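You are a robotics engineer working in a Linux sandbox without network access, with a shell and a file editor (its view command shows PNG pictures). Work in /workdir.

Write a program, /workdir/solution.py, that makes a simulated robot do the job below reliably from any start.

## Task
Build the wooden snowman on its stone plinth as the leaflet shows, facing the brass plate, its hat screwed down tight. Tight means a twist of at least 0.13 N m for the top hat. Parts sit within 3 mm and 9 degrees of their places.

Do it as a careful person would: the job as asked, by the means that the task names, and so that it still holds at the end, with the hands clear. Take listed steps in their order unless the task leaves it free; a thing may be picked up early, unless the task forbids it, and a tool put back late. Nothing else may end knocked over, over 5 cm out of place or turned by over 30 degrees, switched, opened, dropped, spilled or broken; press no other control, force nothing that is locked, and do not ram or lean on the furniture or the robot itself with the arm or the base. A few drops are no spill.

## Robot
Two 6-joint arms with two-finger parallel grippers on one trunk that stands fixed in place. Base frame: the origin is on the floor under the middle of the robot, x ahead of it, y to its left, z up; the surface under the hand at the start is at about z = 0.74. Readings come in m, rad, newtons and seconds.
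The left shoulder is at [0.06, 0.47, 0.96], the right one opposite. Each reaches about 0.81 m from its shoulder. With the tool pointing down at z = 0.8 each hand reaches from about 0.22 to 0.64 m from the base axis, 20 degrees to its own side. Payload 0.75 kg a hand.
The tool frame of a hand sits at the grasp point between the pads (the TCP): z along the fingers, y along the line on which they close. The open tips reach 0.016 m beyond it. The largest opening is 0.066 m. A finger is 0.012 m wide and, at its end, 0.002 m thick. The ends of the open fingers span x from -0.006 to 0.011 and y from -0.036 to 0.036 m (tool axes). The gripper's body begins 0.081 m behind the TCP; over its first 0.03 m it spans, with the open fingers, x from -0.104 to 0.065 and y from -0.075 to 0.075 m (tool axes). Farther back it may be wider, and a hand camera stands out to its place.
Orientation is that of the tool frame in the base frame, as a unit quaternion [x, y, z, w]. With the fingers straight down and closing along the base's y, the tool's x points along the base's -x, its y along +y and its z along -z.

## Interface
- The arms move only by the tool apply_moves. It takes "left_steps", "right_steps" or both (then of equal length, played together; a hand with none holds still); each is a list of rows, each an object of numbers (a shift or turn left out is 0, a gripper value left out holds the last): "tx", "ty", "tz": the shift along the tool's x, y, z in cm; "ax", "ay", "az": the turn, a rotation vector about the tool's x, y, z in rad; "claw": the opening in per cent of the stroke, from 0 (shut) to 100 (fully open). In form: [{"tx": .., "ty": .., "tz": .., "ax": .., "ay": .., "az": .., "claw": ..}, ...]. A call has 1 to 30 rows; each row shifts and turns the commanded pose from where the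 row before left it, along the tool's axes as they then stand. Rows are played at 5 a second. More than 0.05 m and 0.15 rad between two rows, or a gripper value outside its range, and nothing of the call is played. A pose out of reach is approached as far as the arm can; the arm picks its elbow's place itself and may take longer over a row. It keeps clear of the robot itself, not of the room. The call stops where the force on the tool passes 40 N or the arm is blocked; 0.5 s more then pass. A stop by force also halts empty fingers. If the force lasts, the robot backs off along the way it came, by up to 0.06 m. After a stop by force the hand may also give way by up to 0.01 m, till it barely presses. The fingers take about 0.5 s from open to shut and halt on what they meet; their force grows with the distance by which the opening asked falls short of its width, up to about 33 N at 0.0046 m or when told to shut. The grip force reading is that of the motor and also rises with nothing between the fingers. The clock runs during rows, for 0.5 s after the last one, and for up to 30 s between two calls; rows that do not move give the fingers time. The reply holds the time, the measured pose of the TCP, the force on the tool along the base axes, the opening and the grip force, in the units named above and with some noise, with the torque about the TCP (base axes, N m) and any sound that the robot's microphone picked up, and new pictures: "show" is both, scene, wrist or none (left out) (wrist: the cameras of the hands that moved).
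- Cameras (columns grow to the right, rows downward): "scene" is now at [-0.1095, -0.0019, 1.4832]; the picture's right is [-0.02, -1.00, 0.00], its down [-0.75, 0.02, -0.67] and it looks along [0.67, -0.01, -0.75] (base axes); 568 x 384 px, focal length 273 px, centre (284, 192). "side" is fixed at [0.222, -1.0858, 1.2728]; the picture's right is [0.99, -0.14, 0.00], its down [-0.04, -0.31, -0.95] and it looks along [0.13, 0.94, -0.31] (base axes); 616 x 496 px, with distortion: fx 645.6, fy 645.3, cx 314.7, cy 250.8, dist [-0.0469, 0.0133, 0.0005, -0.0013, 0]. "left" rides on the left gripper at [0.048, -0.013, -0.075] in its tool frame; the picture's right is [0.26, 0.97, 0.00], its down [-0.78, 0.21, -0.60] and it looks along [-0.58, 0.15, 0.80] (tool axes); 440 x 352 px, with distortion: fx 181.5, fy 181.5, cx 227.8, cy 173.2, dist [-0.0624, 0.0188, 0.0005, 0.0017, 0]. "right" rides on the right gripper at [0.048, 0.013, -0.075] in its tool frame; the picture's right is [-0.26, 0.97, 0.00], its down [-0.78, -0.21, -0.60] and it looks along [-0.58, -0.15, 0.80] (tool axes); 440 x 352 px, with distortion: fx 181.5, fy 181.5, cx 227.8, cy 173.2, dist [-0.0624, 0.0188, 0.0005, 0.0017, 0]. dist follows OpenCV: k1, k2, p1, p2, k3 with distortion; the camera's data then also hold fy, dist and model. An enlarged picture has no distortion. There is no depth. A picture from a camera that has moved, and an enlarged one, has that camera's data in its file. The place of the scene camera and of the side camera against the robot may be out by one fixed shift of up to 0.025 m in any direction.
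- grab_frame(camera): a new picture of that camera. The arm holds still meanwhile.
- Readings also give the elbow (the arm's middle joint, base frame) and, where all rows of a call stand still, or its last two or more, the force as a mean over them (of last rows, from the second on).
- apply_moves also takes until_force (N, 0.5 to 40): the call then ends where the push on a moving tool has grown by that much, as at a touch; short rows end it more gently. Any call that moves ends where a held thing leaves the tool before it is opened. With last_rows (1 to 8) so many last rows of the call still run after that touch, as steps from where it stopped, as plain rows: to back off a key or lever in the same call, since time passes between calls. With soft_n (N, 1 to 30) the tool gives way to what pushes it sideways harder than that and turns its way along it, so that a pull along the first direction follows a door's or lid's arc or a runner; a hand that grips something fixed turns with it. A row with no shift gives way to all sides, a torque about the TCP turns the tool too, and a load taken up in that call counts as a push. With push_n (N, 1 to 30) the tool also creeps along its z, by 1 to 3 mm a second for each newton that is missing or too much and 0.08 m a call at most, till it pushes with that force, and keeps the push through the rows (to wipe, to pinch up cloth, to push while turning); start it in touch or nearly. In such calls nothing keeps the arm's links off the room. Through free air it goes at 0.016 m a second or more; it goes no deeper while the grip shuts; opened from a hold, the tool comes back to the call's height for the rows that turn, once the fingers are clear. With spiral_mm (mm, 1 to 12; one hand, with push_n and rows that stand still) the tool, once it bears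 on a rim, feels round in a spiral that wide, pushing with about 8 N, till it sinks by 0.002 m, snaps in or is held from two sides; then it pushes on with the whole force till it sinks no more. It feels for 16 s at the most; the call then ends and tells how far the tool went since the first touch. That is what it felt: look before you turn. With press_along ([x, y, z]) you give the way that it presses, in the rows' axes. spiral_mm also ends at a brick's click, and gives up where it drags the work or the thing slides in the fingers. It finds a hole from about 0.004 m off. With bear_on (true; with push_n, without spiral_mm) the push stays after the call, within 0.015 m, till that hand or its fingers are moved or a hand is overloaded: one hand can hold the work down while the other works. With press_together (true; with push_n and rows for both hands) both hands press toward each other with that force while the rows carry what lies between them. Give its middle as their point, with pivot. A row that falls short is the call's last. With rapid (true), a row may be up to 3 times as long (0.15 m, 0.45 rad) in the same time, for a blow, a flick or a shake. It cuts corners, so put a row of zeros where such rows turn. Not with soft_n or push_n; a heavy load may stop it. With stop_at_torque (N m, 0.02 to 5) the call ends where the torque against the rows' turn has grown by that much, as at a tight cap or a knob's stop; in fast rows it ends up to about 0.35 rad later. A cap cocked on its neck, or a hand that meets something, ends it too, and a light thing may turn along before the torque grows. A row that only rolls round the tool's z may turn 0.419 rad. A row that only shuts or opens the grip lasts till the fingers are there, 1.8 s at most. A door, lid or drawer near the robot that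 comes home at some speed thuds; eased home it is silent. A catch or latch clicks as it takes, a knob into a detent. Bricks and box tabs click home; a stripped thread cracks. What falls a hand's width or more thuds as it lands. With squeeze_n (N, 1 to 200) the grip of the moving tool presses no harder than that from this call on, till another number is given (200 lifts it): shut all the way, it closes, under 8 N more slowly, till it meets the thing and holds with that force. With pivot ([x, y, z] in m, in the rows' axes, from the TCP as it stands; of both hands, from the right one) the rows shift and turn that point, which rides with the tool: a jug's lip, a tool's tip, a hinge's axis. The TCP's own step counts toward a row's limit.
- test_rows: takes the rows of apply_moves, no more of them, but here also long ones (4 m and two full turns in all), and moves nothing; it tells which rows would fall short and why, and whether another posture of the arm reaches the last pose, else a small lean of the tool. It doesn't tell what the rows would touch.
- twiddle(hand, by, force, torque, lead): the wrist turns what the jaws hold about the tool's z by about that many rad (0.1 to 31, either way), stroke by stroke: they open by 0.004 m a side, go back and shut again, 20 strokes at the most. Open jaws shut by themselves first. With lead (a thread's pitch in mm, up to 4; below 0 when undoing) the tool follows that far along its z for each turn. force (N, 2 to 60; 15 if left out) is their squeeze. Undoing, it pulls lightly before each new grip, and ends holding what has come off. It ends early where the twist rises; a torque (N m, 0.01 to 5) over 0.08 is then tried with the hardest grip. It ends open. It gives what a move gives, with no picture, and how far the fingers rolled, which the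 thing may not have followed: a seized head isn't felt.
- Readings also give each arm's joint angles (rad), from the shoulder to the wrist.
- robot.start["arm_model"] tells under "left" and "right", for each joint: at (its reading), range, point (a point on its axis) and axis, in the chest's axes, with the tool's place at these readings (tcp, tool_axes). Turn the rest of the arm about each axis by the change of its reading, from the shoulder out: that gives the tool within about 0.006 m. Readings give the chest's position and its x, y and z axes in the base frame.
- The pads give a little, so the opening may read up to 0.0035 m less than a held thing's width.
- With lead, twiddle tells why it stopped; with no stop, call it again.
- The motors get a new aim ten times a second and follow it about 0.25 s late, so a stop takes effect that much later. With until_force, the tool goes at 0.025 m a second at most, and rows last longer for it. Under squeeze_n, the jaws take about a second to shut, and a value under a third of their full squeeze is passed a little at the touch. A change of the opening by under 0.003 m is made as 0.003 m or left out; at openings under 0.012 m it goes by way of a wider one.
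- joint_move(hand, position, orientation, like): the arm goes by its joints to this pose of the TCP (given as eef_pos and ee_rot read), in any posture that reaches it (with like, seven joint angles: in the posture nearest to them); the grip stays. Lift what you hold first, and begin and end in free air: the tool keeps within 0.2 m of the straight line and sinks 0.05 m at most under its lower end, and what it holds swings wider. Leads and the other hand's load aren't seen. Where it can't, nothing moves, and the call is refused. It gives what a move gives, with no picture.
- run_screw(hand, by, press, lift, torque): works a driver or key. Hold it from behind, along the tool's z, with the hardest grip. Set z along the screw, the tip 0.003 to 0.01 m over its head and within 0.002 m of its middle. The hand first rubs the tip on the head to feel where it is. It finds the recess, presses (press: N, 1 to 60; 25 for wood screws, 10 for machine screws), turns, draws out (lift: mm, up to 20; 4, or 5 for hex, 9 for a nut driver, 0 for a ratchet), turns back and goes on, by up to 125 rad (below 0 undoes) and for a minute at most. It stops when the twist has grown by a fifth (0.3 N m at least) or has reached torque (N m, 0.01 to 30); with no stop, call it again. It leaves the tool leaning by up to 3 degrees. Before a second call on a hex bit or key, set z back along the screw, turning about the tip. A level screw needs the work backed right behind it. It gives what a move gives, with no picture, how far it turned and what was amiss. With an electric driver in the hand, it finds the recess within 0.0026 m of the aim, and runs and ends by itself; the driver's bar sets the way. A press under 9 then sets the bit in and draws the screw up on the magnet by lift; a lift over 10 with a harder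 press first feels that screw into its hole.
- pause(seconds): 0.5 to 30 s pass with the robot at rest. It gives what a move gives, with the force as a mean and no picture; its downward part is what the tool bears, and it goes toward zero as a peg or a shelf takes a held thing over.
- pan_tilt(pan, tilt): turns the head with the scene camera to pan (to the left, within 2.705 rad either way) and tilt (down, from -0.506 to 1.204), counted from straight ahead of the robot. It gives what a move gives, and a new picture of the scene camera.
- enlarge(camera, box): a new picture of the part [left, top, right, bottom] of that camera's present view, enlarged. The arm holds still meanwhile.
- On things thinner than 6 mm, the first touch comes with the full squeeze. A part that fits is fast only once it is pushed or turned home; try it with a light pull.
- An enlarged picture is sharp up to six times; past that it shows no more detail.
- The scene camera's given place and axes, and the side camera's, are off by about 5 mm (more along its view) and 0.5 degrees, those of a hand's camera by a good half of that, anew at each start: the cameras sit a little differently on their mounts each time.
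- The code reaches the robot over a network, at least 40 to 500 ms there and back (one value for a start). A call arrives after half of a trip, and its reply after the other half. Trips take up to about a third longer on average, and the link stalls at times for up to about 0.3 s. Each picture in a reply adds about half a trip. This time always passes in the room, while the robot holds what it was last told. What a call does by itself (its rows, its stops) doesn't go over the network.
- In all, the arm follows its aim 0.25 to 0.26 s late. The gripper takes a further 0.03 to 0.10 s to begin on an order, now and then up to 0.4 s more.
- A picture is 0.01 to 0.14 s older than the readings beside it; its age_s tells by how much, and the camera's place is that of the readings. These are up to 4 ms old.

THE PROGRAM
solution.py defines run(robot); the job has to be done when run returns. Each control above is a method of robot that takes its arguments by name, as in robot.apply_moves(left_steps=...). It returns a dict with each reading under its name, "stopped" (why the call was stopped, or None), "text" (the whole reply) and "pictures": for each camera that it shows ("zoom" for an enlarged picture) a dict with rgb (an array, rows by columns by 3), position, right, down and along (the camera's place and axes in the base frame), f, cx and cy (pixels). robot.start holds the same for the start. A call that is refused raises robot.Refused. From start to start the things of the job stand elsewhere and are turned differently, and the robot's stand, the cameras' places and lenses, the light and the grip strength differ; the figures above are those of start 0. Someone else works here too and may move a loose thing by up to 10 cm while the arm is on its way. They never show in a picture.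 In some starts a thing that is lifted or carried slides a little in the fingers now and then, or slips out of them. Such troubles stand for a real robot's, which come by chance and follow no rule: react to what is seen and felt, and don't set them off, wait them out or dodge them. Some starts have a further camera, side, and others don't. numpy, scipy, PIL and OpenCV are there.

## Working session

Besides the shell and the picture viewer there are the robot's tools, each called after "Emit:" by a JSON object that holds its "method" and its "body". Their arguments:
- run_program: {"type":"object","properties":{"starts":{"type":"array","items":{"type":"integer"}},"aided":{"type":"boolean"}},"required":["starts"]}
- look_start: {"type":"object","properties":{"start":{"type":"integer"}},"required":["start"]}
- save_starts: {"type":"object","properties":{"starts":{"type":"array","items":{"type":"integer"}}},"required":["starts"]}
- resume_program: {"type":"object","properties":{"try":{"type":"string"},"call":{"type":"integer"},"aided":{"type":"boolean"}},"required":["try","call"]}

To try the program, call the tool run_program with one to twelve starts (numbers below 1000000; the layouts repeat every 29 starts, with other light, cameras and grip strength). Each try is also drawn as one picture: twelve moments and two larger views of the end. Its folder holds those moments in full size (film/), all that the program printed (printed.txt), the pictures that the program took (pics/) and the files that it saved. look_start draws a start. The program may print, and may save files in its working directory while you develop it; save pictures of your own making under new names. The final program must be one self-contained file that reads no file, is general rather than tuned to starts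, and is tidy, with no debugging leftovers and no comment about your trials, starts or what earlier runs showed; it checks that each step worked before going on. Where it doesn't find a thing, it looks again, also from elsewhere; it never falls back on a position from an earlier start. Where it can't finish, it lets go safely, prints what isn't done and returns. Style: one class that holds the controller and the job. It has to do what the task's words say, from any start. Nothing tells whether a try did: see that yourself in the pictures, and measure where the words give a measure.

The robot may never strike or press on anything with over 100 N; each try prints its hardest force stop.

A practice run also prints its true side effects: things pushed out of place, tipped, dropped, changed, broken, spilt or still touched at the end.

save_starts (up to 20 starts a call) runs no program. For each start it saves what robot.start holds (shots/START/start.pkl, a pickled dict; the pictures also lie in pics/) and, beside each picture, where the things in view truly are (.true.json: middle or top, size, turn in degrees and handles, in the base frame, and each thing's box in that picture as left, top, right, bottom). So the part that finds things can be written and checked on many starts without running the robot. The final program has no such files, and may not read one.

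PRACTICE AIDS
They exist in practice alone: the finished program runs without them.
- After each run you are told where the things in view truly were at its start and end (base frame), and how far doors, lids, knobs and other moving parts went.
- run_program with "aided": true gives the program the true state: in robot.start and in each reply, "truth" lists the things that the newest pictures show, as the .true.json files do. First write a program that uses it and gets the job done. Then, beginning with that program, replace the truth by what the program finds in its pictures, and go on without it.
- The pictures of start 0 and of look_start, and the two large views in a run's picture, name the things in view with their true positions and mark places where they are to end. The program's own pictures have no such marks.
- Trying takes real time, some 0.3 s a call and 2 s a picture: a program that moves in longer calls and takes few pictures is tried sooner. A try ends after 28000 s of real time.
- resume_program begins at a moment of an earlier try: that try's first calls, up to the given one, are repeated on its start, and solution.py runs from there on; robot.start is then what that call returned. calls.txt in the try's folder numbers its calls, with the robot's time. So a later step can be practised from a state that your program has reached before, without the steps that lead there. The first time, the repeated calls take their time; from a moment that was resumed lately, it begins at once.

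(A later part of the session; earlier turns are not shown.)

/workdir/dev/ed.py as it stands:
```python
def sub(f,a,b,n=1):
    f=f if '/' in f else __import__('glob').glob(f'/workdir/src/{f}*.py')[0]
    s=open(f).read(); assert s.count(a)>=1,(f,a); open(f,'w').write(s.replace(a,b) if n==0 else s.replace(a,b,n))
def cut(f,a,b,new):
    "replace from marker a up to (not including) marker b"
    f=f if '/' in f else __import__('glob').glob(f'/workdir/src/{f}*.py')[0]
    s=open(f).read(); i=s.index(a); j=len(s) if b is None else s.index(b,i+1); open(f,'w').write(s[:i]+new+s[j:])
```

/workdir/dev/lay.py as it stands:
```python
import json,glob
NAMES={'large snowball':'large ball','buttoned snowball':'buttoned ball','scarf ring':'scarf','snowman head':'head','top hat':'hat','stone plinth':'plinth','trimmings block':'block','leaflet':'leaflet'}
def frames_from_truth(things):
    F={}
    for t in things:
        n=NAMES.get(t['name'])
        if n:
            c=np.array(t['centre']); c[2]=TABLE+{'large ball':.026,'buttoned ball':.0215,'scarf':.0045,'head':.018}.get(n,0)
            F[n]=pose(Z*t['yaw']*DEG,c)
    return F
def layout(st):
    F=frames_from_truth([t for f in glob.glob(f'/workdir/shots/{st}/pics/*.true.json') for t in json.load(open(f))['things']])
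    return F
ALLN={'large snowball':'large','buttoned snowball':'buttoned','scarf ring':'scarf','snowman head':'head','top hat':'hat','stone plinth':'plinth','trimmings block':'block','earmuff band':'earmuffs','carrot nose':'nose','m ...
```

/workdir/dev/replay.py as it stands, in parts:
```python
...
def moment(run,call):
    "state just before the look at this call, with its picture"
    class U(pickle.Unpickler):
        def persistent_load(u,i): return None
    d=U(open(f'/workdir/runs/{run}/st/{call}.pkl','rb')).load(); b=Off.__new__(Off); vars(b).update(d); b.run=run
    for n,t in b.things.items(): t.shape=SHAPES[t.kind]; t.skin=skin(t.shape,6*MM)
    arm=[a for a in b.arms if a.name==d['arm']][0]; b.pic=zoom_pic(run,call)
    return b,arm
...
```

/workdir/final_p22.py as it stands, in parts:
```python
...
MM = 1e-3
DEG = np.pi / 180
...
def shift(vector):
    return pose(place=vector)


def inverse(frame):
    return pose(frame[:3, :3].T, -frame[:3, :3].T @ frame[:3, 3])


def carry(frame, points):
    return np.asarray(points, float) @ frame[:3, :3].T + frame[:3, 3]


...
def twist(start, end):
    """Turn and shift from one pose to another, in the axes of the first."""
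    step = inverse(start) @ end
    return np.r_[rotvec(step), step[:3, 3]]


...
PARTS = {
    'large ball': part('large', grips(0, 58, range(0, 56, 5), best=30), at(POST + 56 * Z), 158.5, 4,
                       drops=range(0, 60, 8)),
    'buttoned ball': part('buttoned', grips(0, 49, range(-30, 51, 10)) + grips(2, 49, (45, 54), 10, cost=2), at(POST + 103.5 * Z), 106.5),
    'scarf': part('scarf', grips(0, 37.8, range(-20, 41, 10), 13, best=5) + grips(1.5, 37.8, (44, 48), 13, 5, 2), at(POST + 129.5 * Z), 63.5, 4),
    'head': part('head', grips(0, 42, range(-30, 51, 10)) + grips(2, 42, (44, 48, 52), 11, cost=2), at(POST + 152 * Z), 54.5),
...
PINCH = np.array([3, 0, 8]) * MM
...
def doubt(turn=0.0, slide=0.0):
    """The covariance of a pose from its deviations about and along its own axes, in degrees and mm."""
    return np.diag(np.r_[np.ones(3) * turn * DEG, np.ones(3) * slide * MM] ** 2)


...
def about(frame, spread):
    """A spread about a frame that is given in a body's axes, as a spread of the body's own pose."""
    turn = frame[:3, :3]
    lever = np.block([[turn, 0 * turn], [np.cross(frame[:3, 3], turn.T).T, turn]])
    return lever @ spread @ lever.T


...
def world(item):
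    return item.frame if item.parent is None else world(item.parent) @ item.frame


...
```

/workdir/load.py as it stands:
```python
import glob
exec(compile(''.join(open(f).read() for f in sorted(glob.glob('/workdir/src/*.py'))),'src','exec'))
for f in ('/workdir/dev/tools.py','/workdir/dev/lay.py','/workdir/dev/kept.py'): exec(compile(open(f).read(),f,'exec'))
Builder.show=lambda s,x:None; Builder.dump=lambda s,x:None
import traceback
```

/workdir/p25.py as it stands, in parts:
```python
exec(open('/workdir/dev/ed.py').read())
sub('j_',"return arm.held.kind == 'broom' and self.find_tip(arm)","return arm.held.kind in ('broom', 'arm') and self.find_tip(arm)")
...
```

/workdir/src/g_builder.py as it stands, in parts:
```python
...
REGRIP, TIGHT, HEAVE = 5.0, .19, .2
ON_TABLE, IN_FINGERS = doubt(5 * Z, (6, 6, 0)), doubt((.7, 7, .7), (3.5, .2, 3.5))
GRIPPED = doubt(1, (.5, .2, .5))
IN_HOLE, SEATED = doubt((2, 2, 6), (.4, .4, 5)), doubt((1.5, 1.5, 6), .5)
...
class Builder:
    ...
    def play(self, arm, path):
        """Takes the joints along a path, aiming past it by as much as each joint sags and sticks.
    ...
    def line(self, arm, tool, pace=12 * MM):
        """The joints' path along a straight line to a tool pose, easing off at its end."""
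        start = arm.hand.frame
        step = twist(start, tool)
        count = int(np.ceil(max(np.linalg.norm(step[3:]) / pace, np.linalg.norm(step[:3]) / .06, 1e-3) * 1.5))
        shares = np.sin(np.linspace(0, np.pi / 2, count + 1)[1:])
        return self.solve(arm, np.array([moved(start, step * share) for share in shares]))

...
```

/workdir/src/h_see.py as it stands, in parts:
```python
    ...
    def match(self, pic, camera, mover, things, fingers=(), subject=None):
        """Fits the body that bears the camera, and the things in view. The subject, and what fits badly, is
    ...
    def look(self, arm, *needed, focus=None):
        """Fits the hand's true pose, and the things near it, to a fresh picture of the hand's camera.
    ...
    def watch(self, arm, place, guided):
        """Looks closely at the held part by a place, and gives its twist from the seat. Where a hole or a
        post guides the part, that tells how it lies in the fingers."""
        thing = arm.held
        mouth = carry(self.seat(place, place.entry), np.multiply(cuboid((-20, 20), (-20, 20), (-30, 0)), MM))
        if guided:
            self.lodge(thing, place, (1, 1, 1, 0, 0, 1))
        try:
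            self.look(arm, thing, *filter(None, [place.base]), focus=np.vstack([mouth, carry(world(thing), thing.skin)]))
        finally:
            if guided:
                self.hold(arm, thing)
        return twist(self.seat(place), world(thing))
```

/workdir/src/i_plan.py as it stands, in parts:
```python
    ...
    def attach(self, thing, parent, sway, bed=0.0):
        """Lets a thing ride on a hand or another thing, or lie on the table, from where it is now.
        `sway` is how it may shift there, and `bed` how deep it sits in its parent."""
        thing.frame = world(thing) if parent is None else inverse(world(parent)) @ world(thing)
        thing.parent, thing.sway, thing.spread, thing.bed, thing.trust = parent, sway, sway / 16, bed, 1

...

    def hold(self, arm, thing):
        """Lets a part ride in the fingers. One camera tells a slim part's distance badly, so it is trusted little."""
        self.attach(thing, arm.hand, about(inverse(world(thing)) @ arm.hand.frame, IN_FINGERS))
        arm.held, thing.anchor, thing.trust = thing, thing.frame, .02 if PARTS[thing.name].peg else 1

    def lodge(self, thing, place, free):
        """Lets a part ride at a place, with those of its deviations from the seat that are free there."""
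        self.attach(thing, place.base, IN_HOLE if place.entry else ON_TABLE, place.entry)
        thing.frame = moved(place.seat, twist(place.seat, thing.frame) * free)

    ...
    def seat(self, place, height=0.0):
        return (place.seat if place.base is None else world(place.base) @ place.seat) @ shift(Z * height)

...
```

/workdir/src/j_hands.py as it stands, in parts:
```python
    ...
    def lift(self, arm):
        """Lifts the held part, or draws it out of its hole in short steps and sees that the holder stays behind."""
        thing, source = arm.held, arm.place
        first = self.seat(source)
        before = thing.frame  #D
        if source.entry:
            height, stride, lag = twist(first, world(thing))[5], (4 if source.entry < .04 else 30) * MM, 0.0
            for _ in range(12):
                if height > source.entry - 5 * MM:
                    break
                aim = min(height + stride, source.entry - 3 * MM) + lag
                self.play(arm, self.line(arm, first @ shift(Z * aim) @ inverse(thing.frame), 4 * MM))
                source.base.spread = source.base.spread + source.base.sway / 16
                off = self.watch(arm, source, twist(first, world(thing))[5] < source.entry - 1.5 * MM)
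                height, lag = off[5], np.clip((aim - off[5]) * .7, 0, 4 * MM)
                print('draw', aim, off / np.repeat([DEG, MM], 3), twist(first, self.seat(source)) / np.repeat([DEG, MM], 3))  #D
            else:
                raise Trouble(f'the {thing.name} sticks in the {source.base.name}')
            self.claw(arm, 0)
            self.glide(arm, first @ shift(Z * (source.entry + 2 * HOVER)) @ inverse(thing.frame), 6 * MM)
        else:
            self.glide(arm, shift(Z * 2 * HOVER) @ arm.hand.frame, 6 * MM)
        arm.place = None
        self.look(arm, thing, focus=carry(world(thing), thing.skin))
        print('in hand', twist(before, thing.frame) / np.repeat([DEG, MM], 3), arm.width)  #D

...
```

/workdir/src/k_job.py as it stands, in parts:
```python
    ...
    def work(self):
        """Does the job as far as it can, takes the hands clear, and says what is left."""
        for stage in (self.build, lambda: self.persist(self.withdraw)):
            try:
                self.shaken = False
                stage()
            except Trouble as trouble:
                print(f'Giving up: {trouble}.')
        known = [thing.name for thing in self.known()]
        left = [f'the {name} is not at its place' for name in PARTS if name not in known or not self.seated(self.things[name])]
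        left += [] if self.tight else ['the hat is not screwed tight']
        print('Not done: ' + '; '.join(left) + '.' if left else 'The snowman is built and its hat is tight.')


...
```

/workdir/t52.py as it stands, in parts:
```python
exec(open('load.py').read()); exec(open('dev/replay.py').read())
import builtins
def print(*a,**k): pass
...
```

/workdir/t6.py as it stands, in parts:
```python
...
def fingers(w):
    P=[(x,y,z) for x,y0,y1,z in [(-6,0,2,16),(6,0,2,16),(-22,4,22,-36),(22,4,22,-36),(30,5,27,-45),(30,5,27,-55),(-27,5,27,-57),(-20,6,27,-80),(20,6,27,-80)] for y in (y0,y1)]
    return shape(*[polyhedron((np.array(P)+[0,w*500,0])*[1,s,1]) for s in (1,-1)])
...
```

View /workdir/m.png

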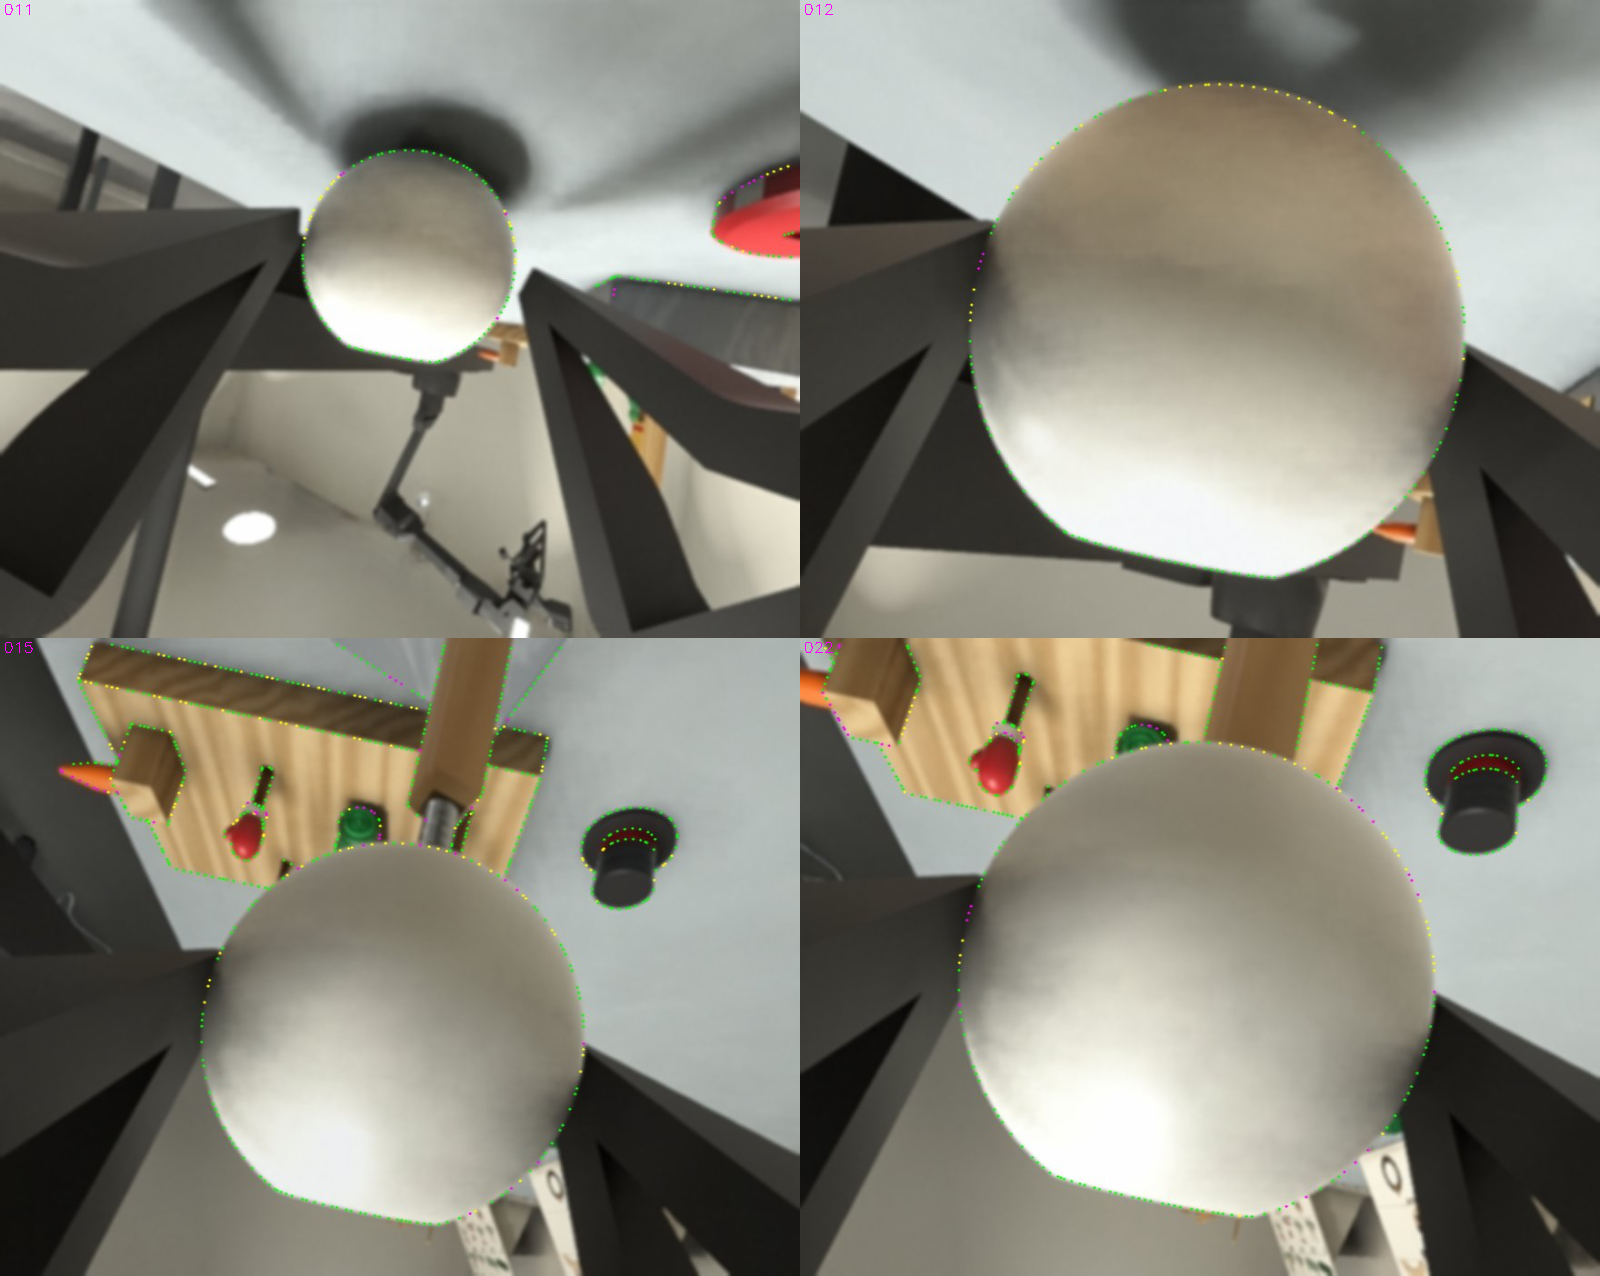

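```bash
cd /workdir; python3 - <<'E'
import glob,re,numpy as np,collections
R=collections.defaultdict(list)
for f in sorted(glob.glob('runs/04[3-9]*/log.txt')):
    cur=None
    for l in open(f):
        if l.startswith('PLAN'): cur=' '.join(l.split()[1:3]) if not re.match(r'[\d.]',l.split()[2]) else l.split()[1]
        if l.startswith('in hand'):
            v=np.array(l[l.index('[')+1:l.index(']')].split(),float); R[cur].append((round(float(np.hypot(*v[:2])),1),round(float(np.linalg.norm(v[3:])),1),f[5:16].replace('_start','/')))
for k,v in R.items():
    a=np.array([x[:2] for x in v]); print(k,len(v),np.median(a,0),[x for x in v if x[0]>2.5 or x[1]>3])
E
awk '/===== nose/{p=1} /===== left/{p=0} p' runs/049_start67/log.txt | grep -v -e "joints off" -e '^$'  | cut -c1-150 | grep -B9 -A8 -m2 afresh;  awk '/===== hat/{p=1} p' runs/049_start67/log.txt | grep -v -e "joints off" -e '^$'  | cut -c1-150 | grep -B5 -A5 -m1 afresh
```

```text
large ball 25 [0.3 0.9] [(9.0, 1.6, '049/73'), (10.7, 1.8, '049/73'), (9.3, 1.2, '049/73')]
buttoned ball 24 [0.4 0.8] [(0.8, 3.1, '049/73')]
scarf 24 [0.35 0.7 ] [(0.3, 3.8, '049/62'), (2.5, 3.4, '049/73')]
head 23 [0.6 0.9] [(2.8, 2.7, '048/61'), (0.8, 3.1, '049/73')]
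nose 23 [1.2 1.1] [(3.1, 1.6, '049/71')]
left arm 25 [1.  1.3] [(4.1, 1.3, '043/40'), (2.8, 2.6, '048/35'), (2.8, 1.8, '049/63'), (3.5, 1.7, '049/71')]
right arm 24 [1.2 1.2] [(3.0, 2.1, '043/38'), (2.6, 1.6, '048/48')]
earmuffs 22 [1.   0.95] []
hat 21 [0.4 0.9] []
broom 31 [0.9 1.4] [(1.3, 10.7, '045/42'), (0.9, 7.8, '049/60'), (3.5, 18.6, '049/71'), (0.8, 13.6, '049/71'), (6.4, 4.0, '049/73')]
tree 22 [0.55 1.9 ] [(0.7, 3.3, '048/48'), (2.1, 4.0, '048/58'), (2.8, 3.7, '048/58'), (0.7, 9.9, '049/70'), (1.4, 3.5, '049/73')]
steer 6.4 [ 0.78 -0.11 -0.19 -0.36 -0.69  6.72] [0. 0.] 1.2
  [97 c239] plinth:12/0.83 button:73/0.92 scarf:56/0.70 head:136/0.93 nose:33/0.61 [ 0.01  0.02  0.01 -0.06 -0.29 -0.04]
steer 3.9 [ 1.59 -0.57 -0.4  -0.19 -0.94  4.36] [0. 0.] 2.7
  [98 c242] plinth:12/0.75 button:68/0.94 scarf:55/0.71 head:134/0.92 nose:31/0.48 [-0.    0.02  0.03  0.06 -0.01 -0.06]
steer -1.0 [-0.02  0.14 -0.05  0.01 -0.    0.94] [0. 0.] 2.8
  [99 c244] plinth:12/0.75 button:62/0.95 scarf:56/0.77 head:142/0.94 nose:28/0.57 [ 0.   -0.01  0.04  0.04 -0.   -0.04]
steer 0.0 [ 0.06  0.11 -0.07 -0.07 -0.28  0.71] [0. 0.] -75.5
  [100 c246] plinth:11/0.91 button:64/0.97 scarf:51/0.75 head:138/0.88 nose:28/0.36 [ 0.01  0.01  0.07  0.04  0.02 -0.15]
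  [101 c246] plinth:11/0.91 button:64/0.97 scarf:51/0.75 head:138/0.88 [ 0.01  0.01  0.07  0.04  0.02 -0.15]
Starting afresh: the nose is not where it was.
  [102 c259] block:339/0.98 leafle:223/0.90 plinth:334/0.96 hat:63/1.00 [ 0.02  0.   -0.01  0.14 -0.12  0.01]
PLACE 0 19 0.3597196443957656
  [103 c262] plinth:70/0.80 head:34/0.97 nose:32/0.66 [ 0.02  0.   -0.01  0.14 -0.12  0.01]
  [104 c264] plinth:71/0.75 largeb:19/1.00 button:46/0.80 scarf:22/0.82 head:67/0.81 nose:32/0.53 [ 0.05 -0.01  0.01 -0.2   0.31 -0.26]
  [105 c266] plinth:32/0.91 button:75/0.88 scarf:39/0.77 head:118/0.97 nose:48/0.56 [-0.06  0.01  0.03  0.32  0.02  0.22]
steer 14.0 [ 0.11  0.04  0.08 -0.22  0.15 13.99] [0. 0.] 3.8
  [106 c268] plinth:33/0.94 button:74/0.92 scarf:41/0.78 head:128/0.97 nose:46/0.65 [-0.03 -0.02 -0.01 -0.17 -0.17  0.28]
steer 13.0 [ 0.06  0.23  0.15 -0.85  0.05 12.87] [0. 0.] 3.9
--
steer 7.6 [ 0.77 -0.23 -0.04 -0.3  -0.58  8.72] [0. 0.] 5.0
  [111 c278] plinth:22/0.91 button:68/0.96 scarf:60/0.80 head:132/0.97 nose:43/0.70 [-0.01 -0.    0.    0.06  0.12 -0.1 ]
steer 5.9 [ 0.43 -0.05  0.14 -0.08 -0.23  6.7 ] [0. 0.] 5.1
  [112 c280] plinth:20/0.90 button:64/0.94 scarf:56/0.80 head:135/0.94 nose:40/0.70 [ 0.02  0.01 -0.05  0.05 -0.44 -0.02]
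steer 3.9 [-0.55  0.06  0.2  -0.04 -0.93  4.54] [0. 0.] 4.8
  [113 c283] plinth:12/0.75 button:57/0.95 scarf:52/0.81 head:136/0.91 nose:25/0.48 [-0.01 -0.    0.03 -0.02  0.16  0.03]
steer -1.0 [-0.02  0.27  0.05  0.01 -0.   -0.43] [0. 0.] 4.8
  [114 c285] plinth:12/0.75 button:67/0.97 scarf:58/0.81 head:135/0.87 nose:24/0.38 [ 0.   -0.02 -0.05 -0.13  0.03  0.05]
  [115 c285] plinth:12/0.75 button:67/0.97 scarf:58/0.81 head:135/0.87 [ 0.   -0.02 -0.05 -0.13  0.03  0.05]
Starting afresh: the nose is not where it was.
  [116 c298] block:339/0.98 leafle:223/0.91 plinth:332/0.96 hat:62/1.00 [-0.01  0.02  0.16  0.24  0.2   0.02]
PLACE 0 19 0.46311886263143137
  [117 c301] plinth:70/0.83 head:30/0.93 nose:38/0.71 [-0.01  0.02  0.16  0.24  0.2   0.02]
  [118 c303] plinth:65/0.74 largeb:15/1.00 button:48/0.83 scarf:24/0.79 head:69/0.86 nose:38/0.76 [ 0.09 -0.06 -0.08 -0.26 -0.21 -0.63]
  [119 c305] plinth:39/0.92 button:69/0.91 scarf:38/0.74 head:115/0.97 nose:49/0.61 [-0.08  0.01  0.05  0.12  0.04  0.42]
steer 14.0 [-0.11 -0.04  0.08 -0.03 -0.09 13.92] [0. 0.] 4.5
  [120 c307] plinth:38/0.92 button:70/0.90 scarf:37/0.78 head:113/0.97 nose:54/0.67 [-0.03  0.    0.02  0.12  0.13  0.07]
steer 13.0 [-0.08  0.08  0.07 -0.7  -0.79 12.92] [0. 0.] 4.6
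      refind hat 8.3 16.5 [-0.09 -0.62 -0.15  0.79 -1.96] True
  [209 c512] plinth:71/0.75 nose:51/1.00 leftar:81/0.88 righta:11/0.82 earmuf:31/0.97 hat:75/0.69 [-0.01  0.01 -0.01 -0.02  0.05 -0.  ]
steer 3.5 [-0.4  -0.27  0.   -0.15  0.84  5.42] [0. 0.] -76.0
  [210 c515] plinth:183/0.83 nose:38/0.97 leftar:104/0.88 righta:88/0.86 earmuf:28/0.96 hat:93/0.30 [-0.03 -0.02 -0.01 -0.02  0.03  0.07]
  [211 c515] plinth:180/0.88 nose:40/0.97 leftar:107/0.86 righta:88/0.86 earmuf:39/0.69 [-0.03 -0.02 -0.01 -0.02  0.03  0.07]
Starting afresh: the hat is not where it was.
  [212 c526] block:361/0.96 leafle:213/0.90 plinth:325/0.96 [ 0.12  0.19  0.06 -0.41 -0.01  0.9 ]
MISFIT hat [ 0.  0. -0.  0.  0.  0.]
STROKE 0.575325227265301 left 0.0 5.497787143782138
  [213 c529] plinth:96/0.81 largeb:17/0.76 nose:14/1.00 leftar:50/0.92 righta:10/1.00 earmuf:10/1.00 hat:57/0.88 [ 0.12  0.19  0.06 -0.41 -0.01  0.9 ]
approach [-0.19  0.16  0.21 -1.29 -0.24 -2.24]
```

```bash
cd /workdir; awk '/===== tree/{p=1} /===== broom/{p=0} p' runs/049_start70/log.txt | grep -v -e "joints off" -e '^$' -e '^  \['  | cut -c1-130 | grep -v "^steer [12][0-9]" | head -50; echo; awk '/===== broom/{p=1} /===== tree/{p=0} p' runs/049_start60/log.txt | grep -v -e "joints off" -e '^$' -e '^  \[' -e ^steer | cut -c1-130 | head -20
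```

```text
===== tree c 588 t 0
inspect tree [-0.04 -0.08  0.07 -0.11  0.1   0.  ] 3.4565619851035083
PLAN tree 2.7665915214435945 right 40.000000000000014 0.0232
approach [ 0.47  0.27 -0.23  2.59 -1.05  2.74]
take off 3 [ 0.12 -0.13 -0.11] [ 0.38 -0.91  0.57]
width 0.0226 0.0232
draw 0.004 [-0.52 -0.95  0.11 -0.04 -0.    1.21] [-0.   -0.    0.21 -0.47  0.57  0.  ]
draw 0.007161506544110057 [ 0.23  0.29 -0.22  0.03 -0.02  6.62] [ 0.    0.   -0.45 -0.1  -0.7  -0.  ]
      refind tree -18.8 70.9 [ 0.45  0.58 -0.56  0.19 -7.93] False
draw 0.011000106738575594 [ 0.6   0.44  0.13 -0.45  0.13  1.85] [-0.   -0.    0.12 -0.38  0.08  0.  ]
      refind tree 62.9 74.9 [-0.5   0.09  0.15 -0.01 -0.39] False
draw 0.009853691670432145 [-0.38  0.16  0.02  0.34 -0.17  8.29] [-0.   -0.    0.   -0.18 -0.34 -0.  ]
      refind tree 80.7 91.0 [-0.34  0.1  -0.15 -0.48 -0.24] False
draw 0.013094870305313751 [-0.25 -0.07 -0.15 -0.11  1.03 13.7 ] [-0.   -0.    0.03 -0.15 -0.06 -0.  ]
in hand [ 0.07  0.72  0.05 -2.91  0.37 -9.46] 0.0216
PLACE 0 23 2.8295017229465733
MEND [-1.14]
MEND [-1.14 -1.11]
MEND [-1.14 -1.11 -1.11]
MEND [-1.14 -1.11 -1.11 -1.11]
      refind tree 71.8 75.1 [-0.52  0.11 -0.15 -0.75 -0.14] False
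MEND [-1.14 -1.11 -1.11 -1.11 -0.92]
MEND [-1.14 -1.11 -1.11 -1.11 -0.92 -0.94]
      refind tree 77.3 78.2 [-0.33  0.07 -0.09 -0.44 -0.01] False
MEND [-1.14 -1.11 -1.11 -1.11 -0.92 -0.94 -0.73]
MEND [-1.14 -1.11 -1.11 -1.11 -0.92 -0.94 -0.73 -1.  ]
steer 7.8 [ 0.28 -0.21  0.02  1.14  1.43  7.91] [-1.35 -1.12] -4.4
      refind tree 57.3 60.2 [-0.26 -0.12  0.2  -0.12 -0.18] False
steer 1.0 [-0.38 -0.03  0.48  0.2  -0.1   2.09] [0. 0.] -4.4
left [ 0.04  0.28  0.6   0.04 -0.01  1.32]
MISFIT tree [ 0.04  0.28  0.    0.04 -0.01  1.32]
===== tree c 905 t 0
MISFIT tree [-0.11 -0.    0.    0.16  0.06  1.04]

===== broom c 566 t 0
inspect broom [ 0.16 -0.05 -0.01 -0.2   0.04 -0.04] 3.7207713797236712
PLAN broom 1.0182018647369344 left 50.00000000000001 0.0058
approach [ 0.62 -0.65  0.2  -2.7  -2.99 -3.98]
take off 3 [-0.06  0.14 -0.19] [ 0.1  -0.47 -0.39]
width 0.0055 0.0058
      refind broom 30.9 31.1 [-0.32  0.24 -0.19  0.05  0.  ] False
draw 0.004000000000000111 [-0.52 -0.24  0.03 -0.32  0.09  2.96] [-0.    0.01  0.18 -0.54  0.17 -0.01]
draw 0.007687918341173532 [-0.04  0.46 -0.17  0.01 -0.    6.11] [-0.01  0.03  0.55 -0.75 -0.04 -0.01]
      refind broom 39.3 39.4 [-0.19  0.23 -0.04  0.06  8.16] False
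draw 0.011214858984488235 [ 0.02  0.53 -0.55 -0.02  0.03 17.27] [-0.01  0.02  0.49 -0.5  -0.09 -0.  ]
in hand [-0.54  0.69  0.45 -1.59 -0.01  7.63] 0.0047
PLACE 0 19 0.16666666666666666
TIP 6.1
   swung False
      refind broom 25.2 30.3 [ 0.52 -0.43  0.55  0.7  -0.2 ] False
      refind broom 45.7 48.1 [-0.2   0.1  -0.08 -0.17 -0.22] False
TIP -0.1
MEND [-2.4]
TIP 0.0
```

```bash
cd /workdir; cat > p26.py <<'E'
exec(open('/workdir/dev/ed.py').read())
sub('g_','ON_TABLE, IN_FINGERS = doubt(5 * Z, (6, 6, 0)), doubt((.7, 7, .7), (3.5, .2, 3.5))\nGRIPPED = doubt(1, (.5, .2, .5))',
 'ON_TABLE, GRIPPED = doubt(5 * Z, (6, 6, 0)), doubt(1, (.5, .2, .5))\nIN_FINGERS, SWINGING = doubt((.7, 2.5, .7), (3.5, .2, 3.5)), doubt(6.5 * Y)')
cut('i_','    def hold(','    def lodge','''    def hold(self, arm, thing):
        """Lets a part ride in the fingers. A slim one may swing there; and as one camera tells its distance badly,
        it is trusted little."""
        slim = PARTS[thing.name].peg > 0
        self.attach(thing, arm.hand, about(inverse(world(thing)) @ arm.hand.frame, IN_FINGERS + SWINGING * slim))
        arm.held, thing.anchor, thing.trust = thing, thing.frame, .02 if slim else 1

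''')
sub('h_see','''        if guided:
            self.lodge(thing, place, (1, 1, 1, 0, 0, 1))
        try:
            self.look(arm, thing, *filter(None, [place.base]), focus''','''        sunk = place.entry - twist(self.seat(place), world(thing))[5] > 6 * MM
        if guided:
            self.lodge(thing, place, (1, 1, 1, 0, 0, 1))
        try:
            self.look(arm, *filter(None, [not sunk and thing, place.base]), focus''')
sub('j_','''        before = thing.frame  #D
        if source.entry:
''','''        before = thing.frame  #D
        if source.entry:
            pinched = carry(inverse(thing.frame), PINCH)
''')
sub('j_','''                self.play(arm, self.line(arm, first @ shift(Z * aim) @ inverse(thing.frame), 4 * MM))
''','''                crept = (carry(inverse(thing.frame), PINCH) - pinched) * (.7, .7, 0)
                self.play(arm, self.line(arm, first @ shift(Z * aim - crept) @ inverse(thing.frame), 4 * MM))
''')
sub('j_',"print('draw', aim,","print('draw', aim, crept[:2] / MM,")
sub('k_',"f'the {name} is not at its place'","f'{name} not in place'")
sub('k_',"['the hat is not screwed tight']","['hat not screwed tight']")
E
python3 p26.py; cat > t53.py <<'E'
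exec(open('load.py').read()); exec(open('dev/replay.py').read())
for c in (44,):
    b,arm=moment('049_start73',c); t=arm.held; f=t.frame; an=t.anchor
    t.sway=about(inverse(world(t))@arm.hand.frame,IN_FINGERS)
    b.look(arm); print(twist(f,t.frame)/np.repeat([DEG,MM],3))
E
python3 t53.py
```

```text
      refind large ball 72.5 (np.float64(67.0), array([ 0.44,  0.42, -0.11, -0.2 ,  0.02]), False) (np.float64(67.6), array([ 0.46,  0.43, -0.11, -0.2 ,  0.02]), False) (np.float64(67.0), array([ 0.45,  0.42, -0.11, -0.2 ,  0.02]), False) (np.float64(66.9), array([ 0.45,  0.42, -0.11, -0.2 ,  0.02]), True)
[-1.87 -0.07  1.95  0.28 -1.42 -0.1 ]
```

```bash
cd /workdir && cat mk.sh && cat dev/hooks.py && cat dev/full.py && wc -l src/*.py && cat rep.sh
```

```text
#!/bin/bash
cd /workdir; if [ -z "$1" ]; then cat src/*.py | grep -v '#D$' > solution.py; else cat src/*.py dev/hooks.py dev/$1.py > solution.py; fi; python3 -c "import ast;ast.parse(open('/workdir/solution.py').read())"
import glob, pickle, time, sys, traceback, os
np.set_printoptions(precision=2, suppress=True, linewidth=200)
exec(open('/workdir/dev/lay.py').read())
def overlay(sights, scale=2):
    pic=sights[0].pic
    im=cv2.resize(np.clip(pic.colours[...,::-1],0,255).astype(np.uint8),None,fx=scale,fy=scale,interpolation=cv2.INTER_CUBIC)
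    for s in sights:
        l=outline(s)
        if not len(l.points): continue
        off,w=nearest_edges(s.pic,l,3)
        for p,o,ww in zip(l.places,off,w):
            col=(0,255,0) if (ww>.3 and abs(o)<.6) else (0,255,255) if (ww>.3 and abs(o)<1.2) else (255,0,255)
            cv2.circle(im,tuple(int(x) for x in np.rint(((p+.5)*scale-.5)*16)),14,col,-1,cv2.LINE_AA,4)
    return im
LOG=open('log.txt','w')
import faulthandler; faulthandler.dump_traceback_later(LIMIT if 'LIMIT' in globals() else 2400,exit=True,file=LOG)
def print(*a,**k):
    if a and a[0]=='      refind' and max([x[0] for x in a[3:]]+[-99])<a[2]: return
    if a and a[0]=='      refind': a=a[:3]+max(a[3:],key=lambda x:x[0])
    import builtins; builtins.print(*a,file=LOG,flush=True)
SEEN=set()
class Counter:
    def __init__(s,robot): s.r=robot; s.n=0; s.start=robot.start; s.Refused=robot.Refused; s.last=robot.start
    def __getattr__(s,k):
        f=getattr(s.r,k)
        def g(**kw):
            r=f(**kw); s.n+=1; s.last=r
            odd=[l for l in r['text'].split('\n') if not l.startswith(('time','left_','right_','chest','head pan')) and l.strip()]
            key=''.join(c for c in ' '.join(odd) if c.isalpha())[:60]
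            if r.get('stopped') or 'sound' in r['text'] or key not in SEEN: print('  REPLY',s.n,k,' | '.join(odd)[:400]); SEEN.add(key)
            return r
        return g
class Dev(Builder):
    shown=0
    def show(s,sights):
        if not sights: return
        if s.keep is not None: s.keep.append(dict(n=s.shown+1,col=sights[0].pic.colours.astype(np.float16),f=sights[0].pic.focal,c=sights[0].pic.centre,cam=world(sights[0].camera),things={getattr(x,'name','fingers'):(world(x),x.shape if not hasattr(x,'name') else x.kind,x.margin) for x in sights[0].screens+[sights[0].body]}))
        s.shown+=1; os.makedirs('ov',exist_ok=True)
        cv2.imwrite(f'ov/{s.shown:03d}.jpg',overlay(sights),[cv2.IMWRITE_JPEG_QUALITY,85])
        print(f'  [{s.shown} c{s.robot.n}]',' '.join(f"{getattr(x.body,'name','fing').replace(' ','')[:6]}:{x.count}/{x.support:.2f}" for x in sights if getattr(x,'count',0)>8), getattr(s,'innovation',np.zeros(6))/np.repeat([DEG,MM],3))
    def follow(s,arm,path):
        Builder.follow(s,arm,path); print('   joints off',np.rint((arm.joints-path[-1])*1e3).astype(int),'rows',len(path),'lags',np.rint(arm.lags[1:]*1e3).astype(int).tolist())
    keep=None
    def snap(s,arm,focus=None):
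        pic=Builder.snap(s,arm,focus); os.makedirs('st',exist_ok=True)
        class P(pickle.Pickler):
            def persistent_id(p,o):
                return 'x' if isinstance(o,Record) and (hasattr(o,'edges') or hasattr(o,'colours')) or isinstance(o,np.ndarray) and o.size>400 else None
        with open(f'st/{s.robot.n}.pkl','wb') as f: P(f).dump(dict(things=s.things,arms=s.arms,arm=arm.name,head=s.head))
        return pic
    def side(s,point,zoom=6):
        if 'side' not in s.robot.start['pictures'] and not os.environ.get('SIDE'): pass
        try: p=s.snap('side')
        except Exception as e: return
        os.makedirs('ov',exist_ok=True); s.shown+=1; q=s.snap('side',pixels(p,carry(inverse(p.told),point)),zoom); cv2.imwrite(f'ov/{s.shown:03d}.jpg',np.uint8(q.colours[...,::-1])); print('side',s.shown)
    def prepare(s):
        Builder.prepare(s); s.dump('prep'); return True
    def mount(s,name):
        print('=====',name,'c',s.robot.n,'t',round(s.robot.last['time']) if 'time' in s.robot.last else 0); Builder.mount(s,name)
    def recover(s):
        s.dump('trouble'); Builder.recover(s)
    def dump(s,tag):
        for a in s.arms: a.view=None; a.lens=Record(size=a.lens.size,focal=a.lens.focal,centre=a.lens.centre)
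        pickle.dump({k:v for k,v in vars(s).items() if k not in('robot','keep') and not callable(v)},open(f'state_{tag.replace(" ","_")}_c{s.robot.n}.pkl','wb'))

def revive(robot,path):
    b=Dev.__new__(Dev); b.robot=Counter(robot); vars(b).update(pickle.load(open(path,'rb'))); b.robot.n=int(path.split('_c')[-1][:-4])
    for n,t in b.things.items():
        t.kind=PARTS[n].kind if n in PARTS else n; t.shape=SHAPES[t.kind]; t.misses=0; t.trim=0.; t.dropped=getattr(t,'dropped',t.lost); t.stirred=False; t.askew=False; t.grips=n in PARTS and PARTS[n].grips; t.skin=skin(t.shape,6*MM)
    for a in b.arms:
        a.fingers.margin=1.5*MM; a.reach=getattr(a,'reach',.595)
        if not hasattr(a,'lags'): a.lags=np.zeros((3,6))
    b.chance=np.random.default_rng(0); b.failures=0; b.rounds=getattr(b,'rounds',0); b.screwed=getattr(b,'screwed',0.)
    b.note(robot.start) if 'left_joint angles' in robot.start else None
    return b
def run(robot):
    b=Dev(Counter(robot)); t0=time.time()
    try: b.work()
    except Exception: print(traceback.format_exc())
    print('END',time.time()-t0,b.robot.n,[n for n in PARTS if not b.seated(b.things[n])],b.tight)
    76 src/a_geom.py
   176 src/b_shapes.py
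   168 src/c_parts.py
   328 src/d_fit.py
    75 src/e_arm.py
    68 src/f_plan.py
   188 src/g_builder.py
   143 src/h_see.py
   115 src/h_tsurvey.py
   210 src/i_plan.py
   269 src/j_hands.py
   189 src/k_job.py
  2005 total
#!/bin/bash
for d in /workdir/runs/$1_start*; do echo "## $(basename $d)"; grep -e ===== -e afresh -e END -e DROPPED -e Error -e Giving -e "Not done" -e REPLY -e "   rise" $d/log.txt | grep -v -e "joints allow" -e "REPLY 2 joint_move" -e "times; it has" | sed -e 's/===== //' -e 's/Starting afresh: /!! /' -e 's/ | left_eef.*//' | awk '/ c [0-9]+ t/{if(!($1$2 in s)){printf "%s ",$1"@"$(NF-2)}; s[$1$2]=1; next}{print "\n   " substr($0,1,150)}' | grep -v '^$'; echo "   pokes missed: $(grep -c MEND $d/log.txt)"; done
```

```bash
cd /workdir && sed -i "s/else 2400,exit/else 3400,exit/" dev/hooks.py && ./mk.sh && cp solution.py final_p26.py && cp -r src src_p26 && ./mk.sh full && grep -n "3400" solution.py | head -2
```

```text
2021:import faulthandler; faulthandler.dump_traceback_later(LIMIT if 'LIMIT' in globals() else 3400,exit=True,file=LOG)
```

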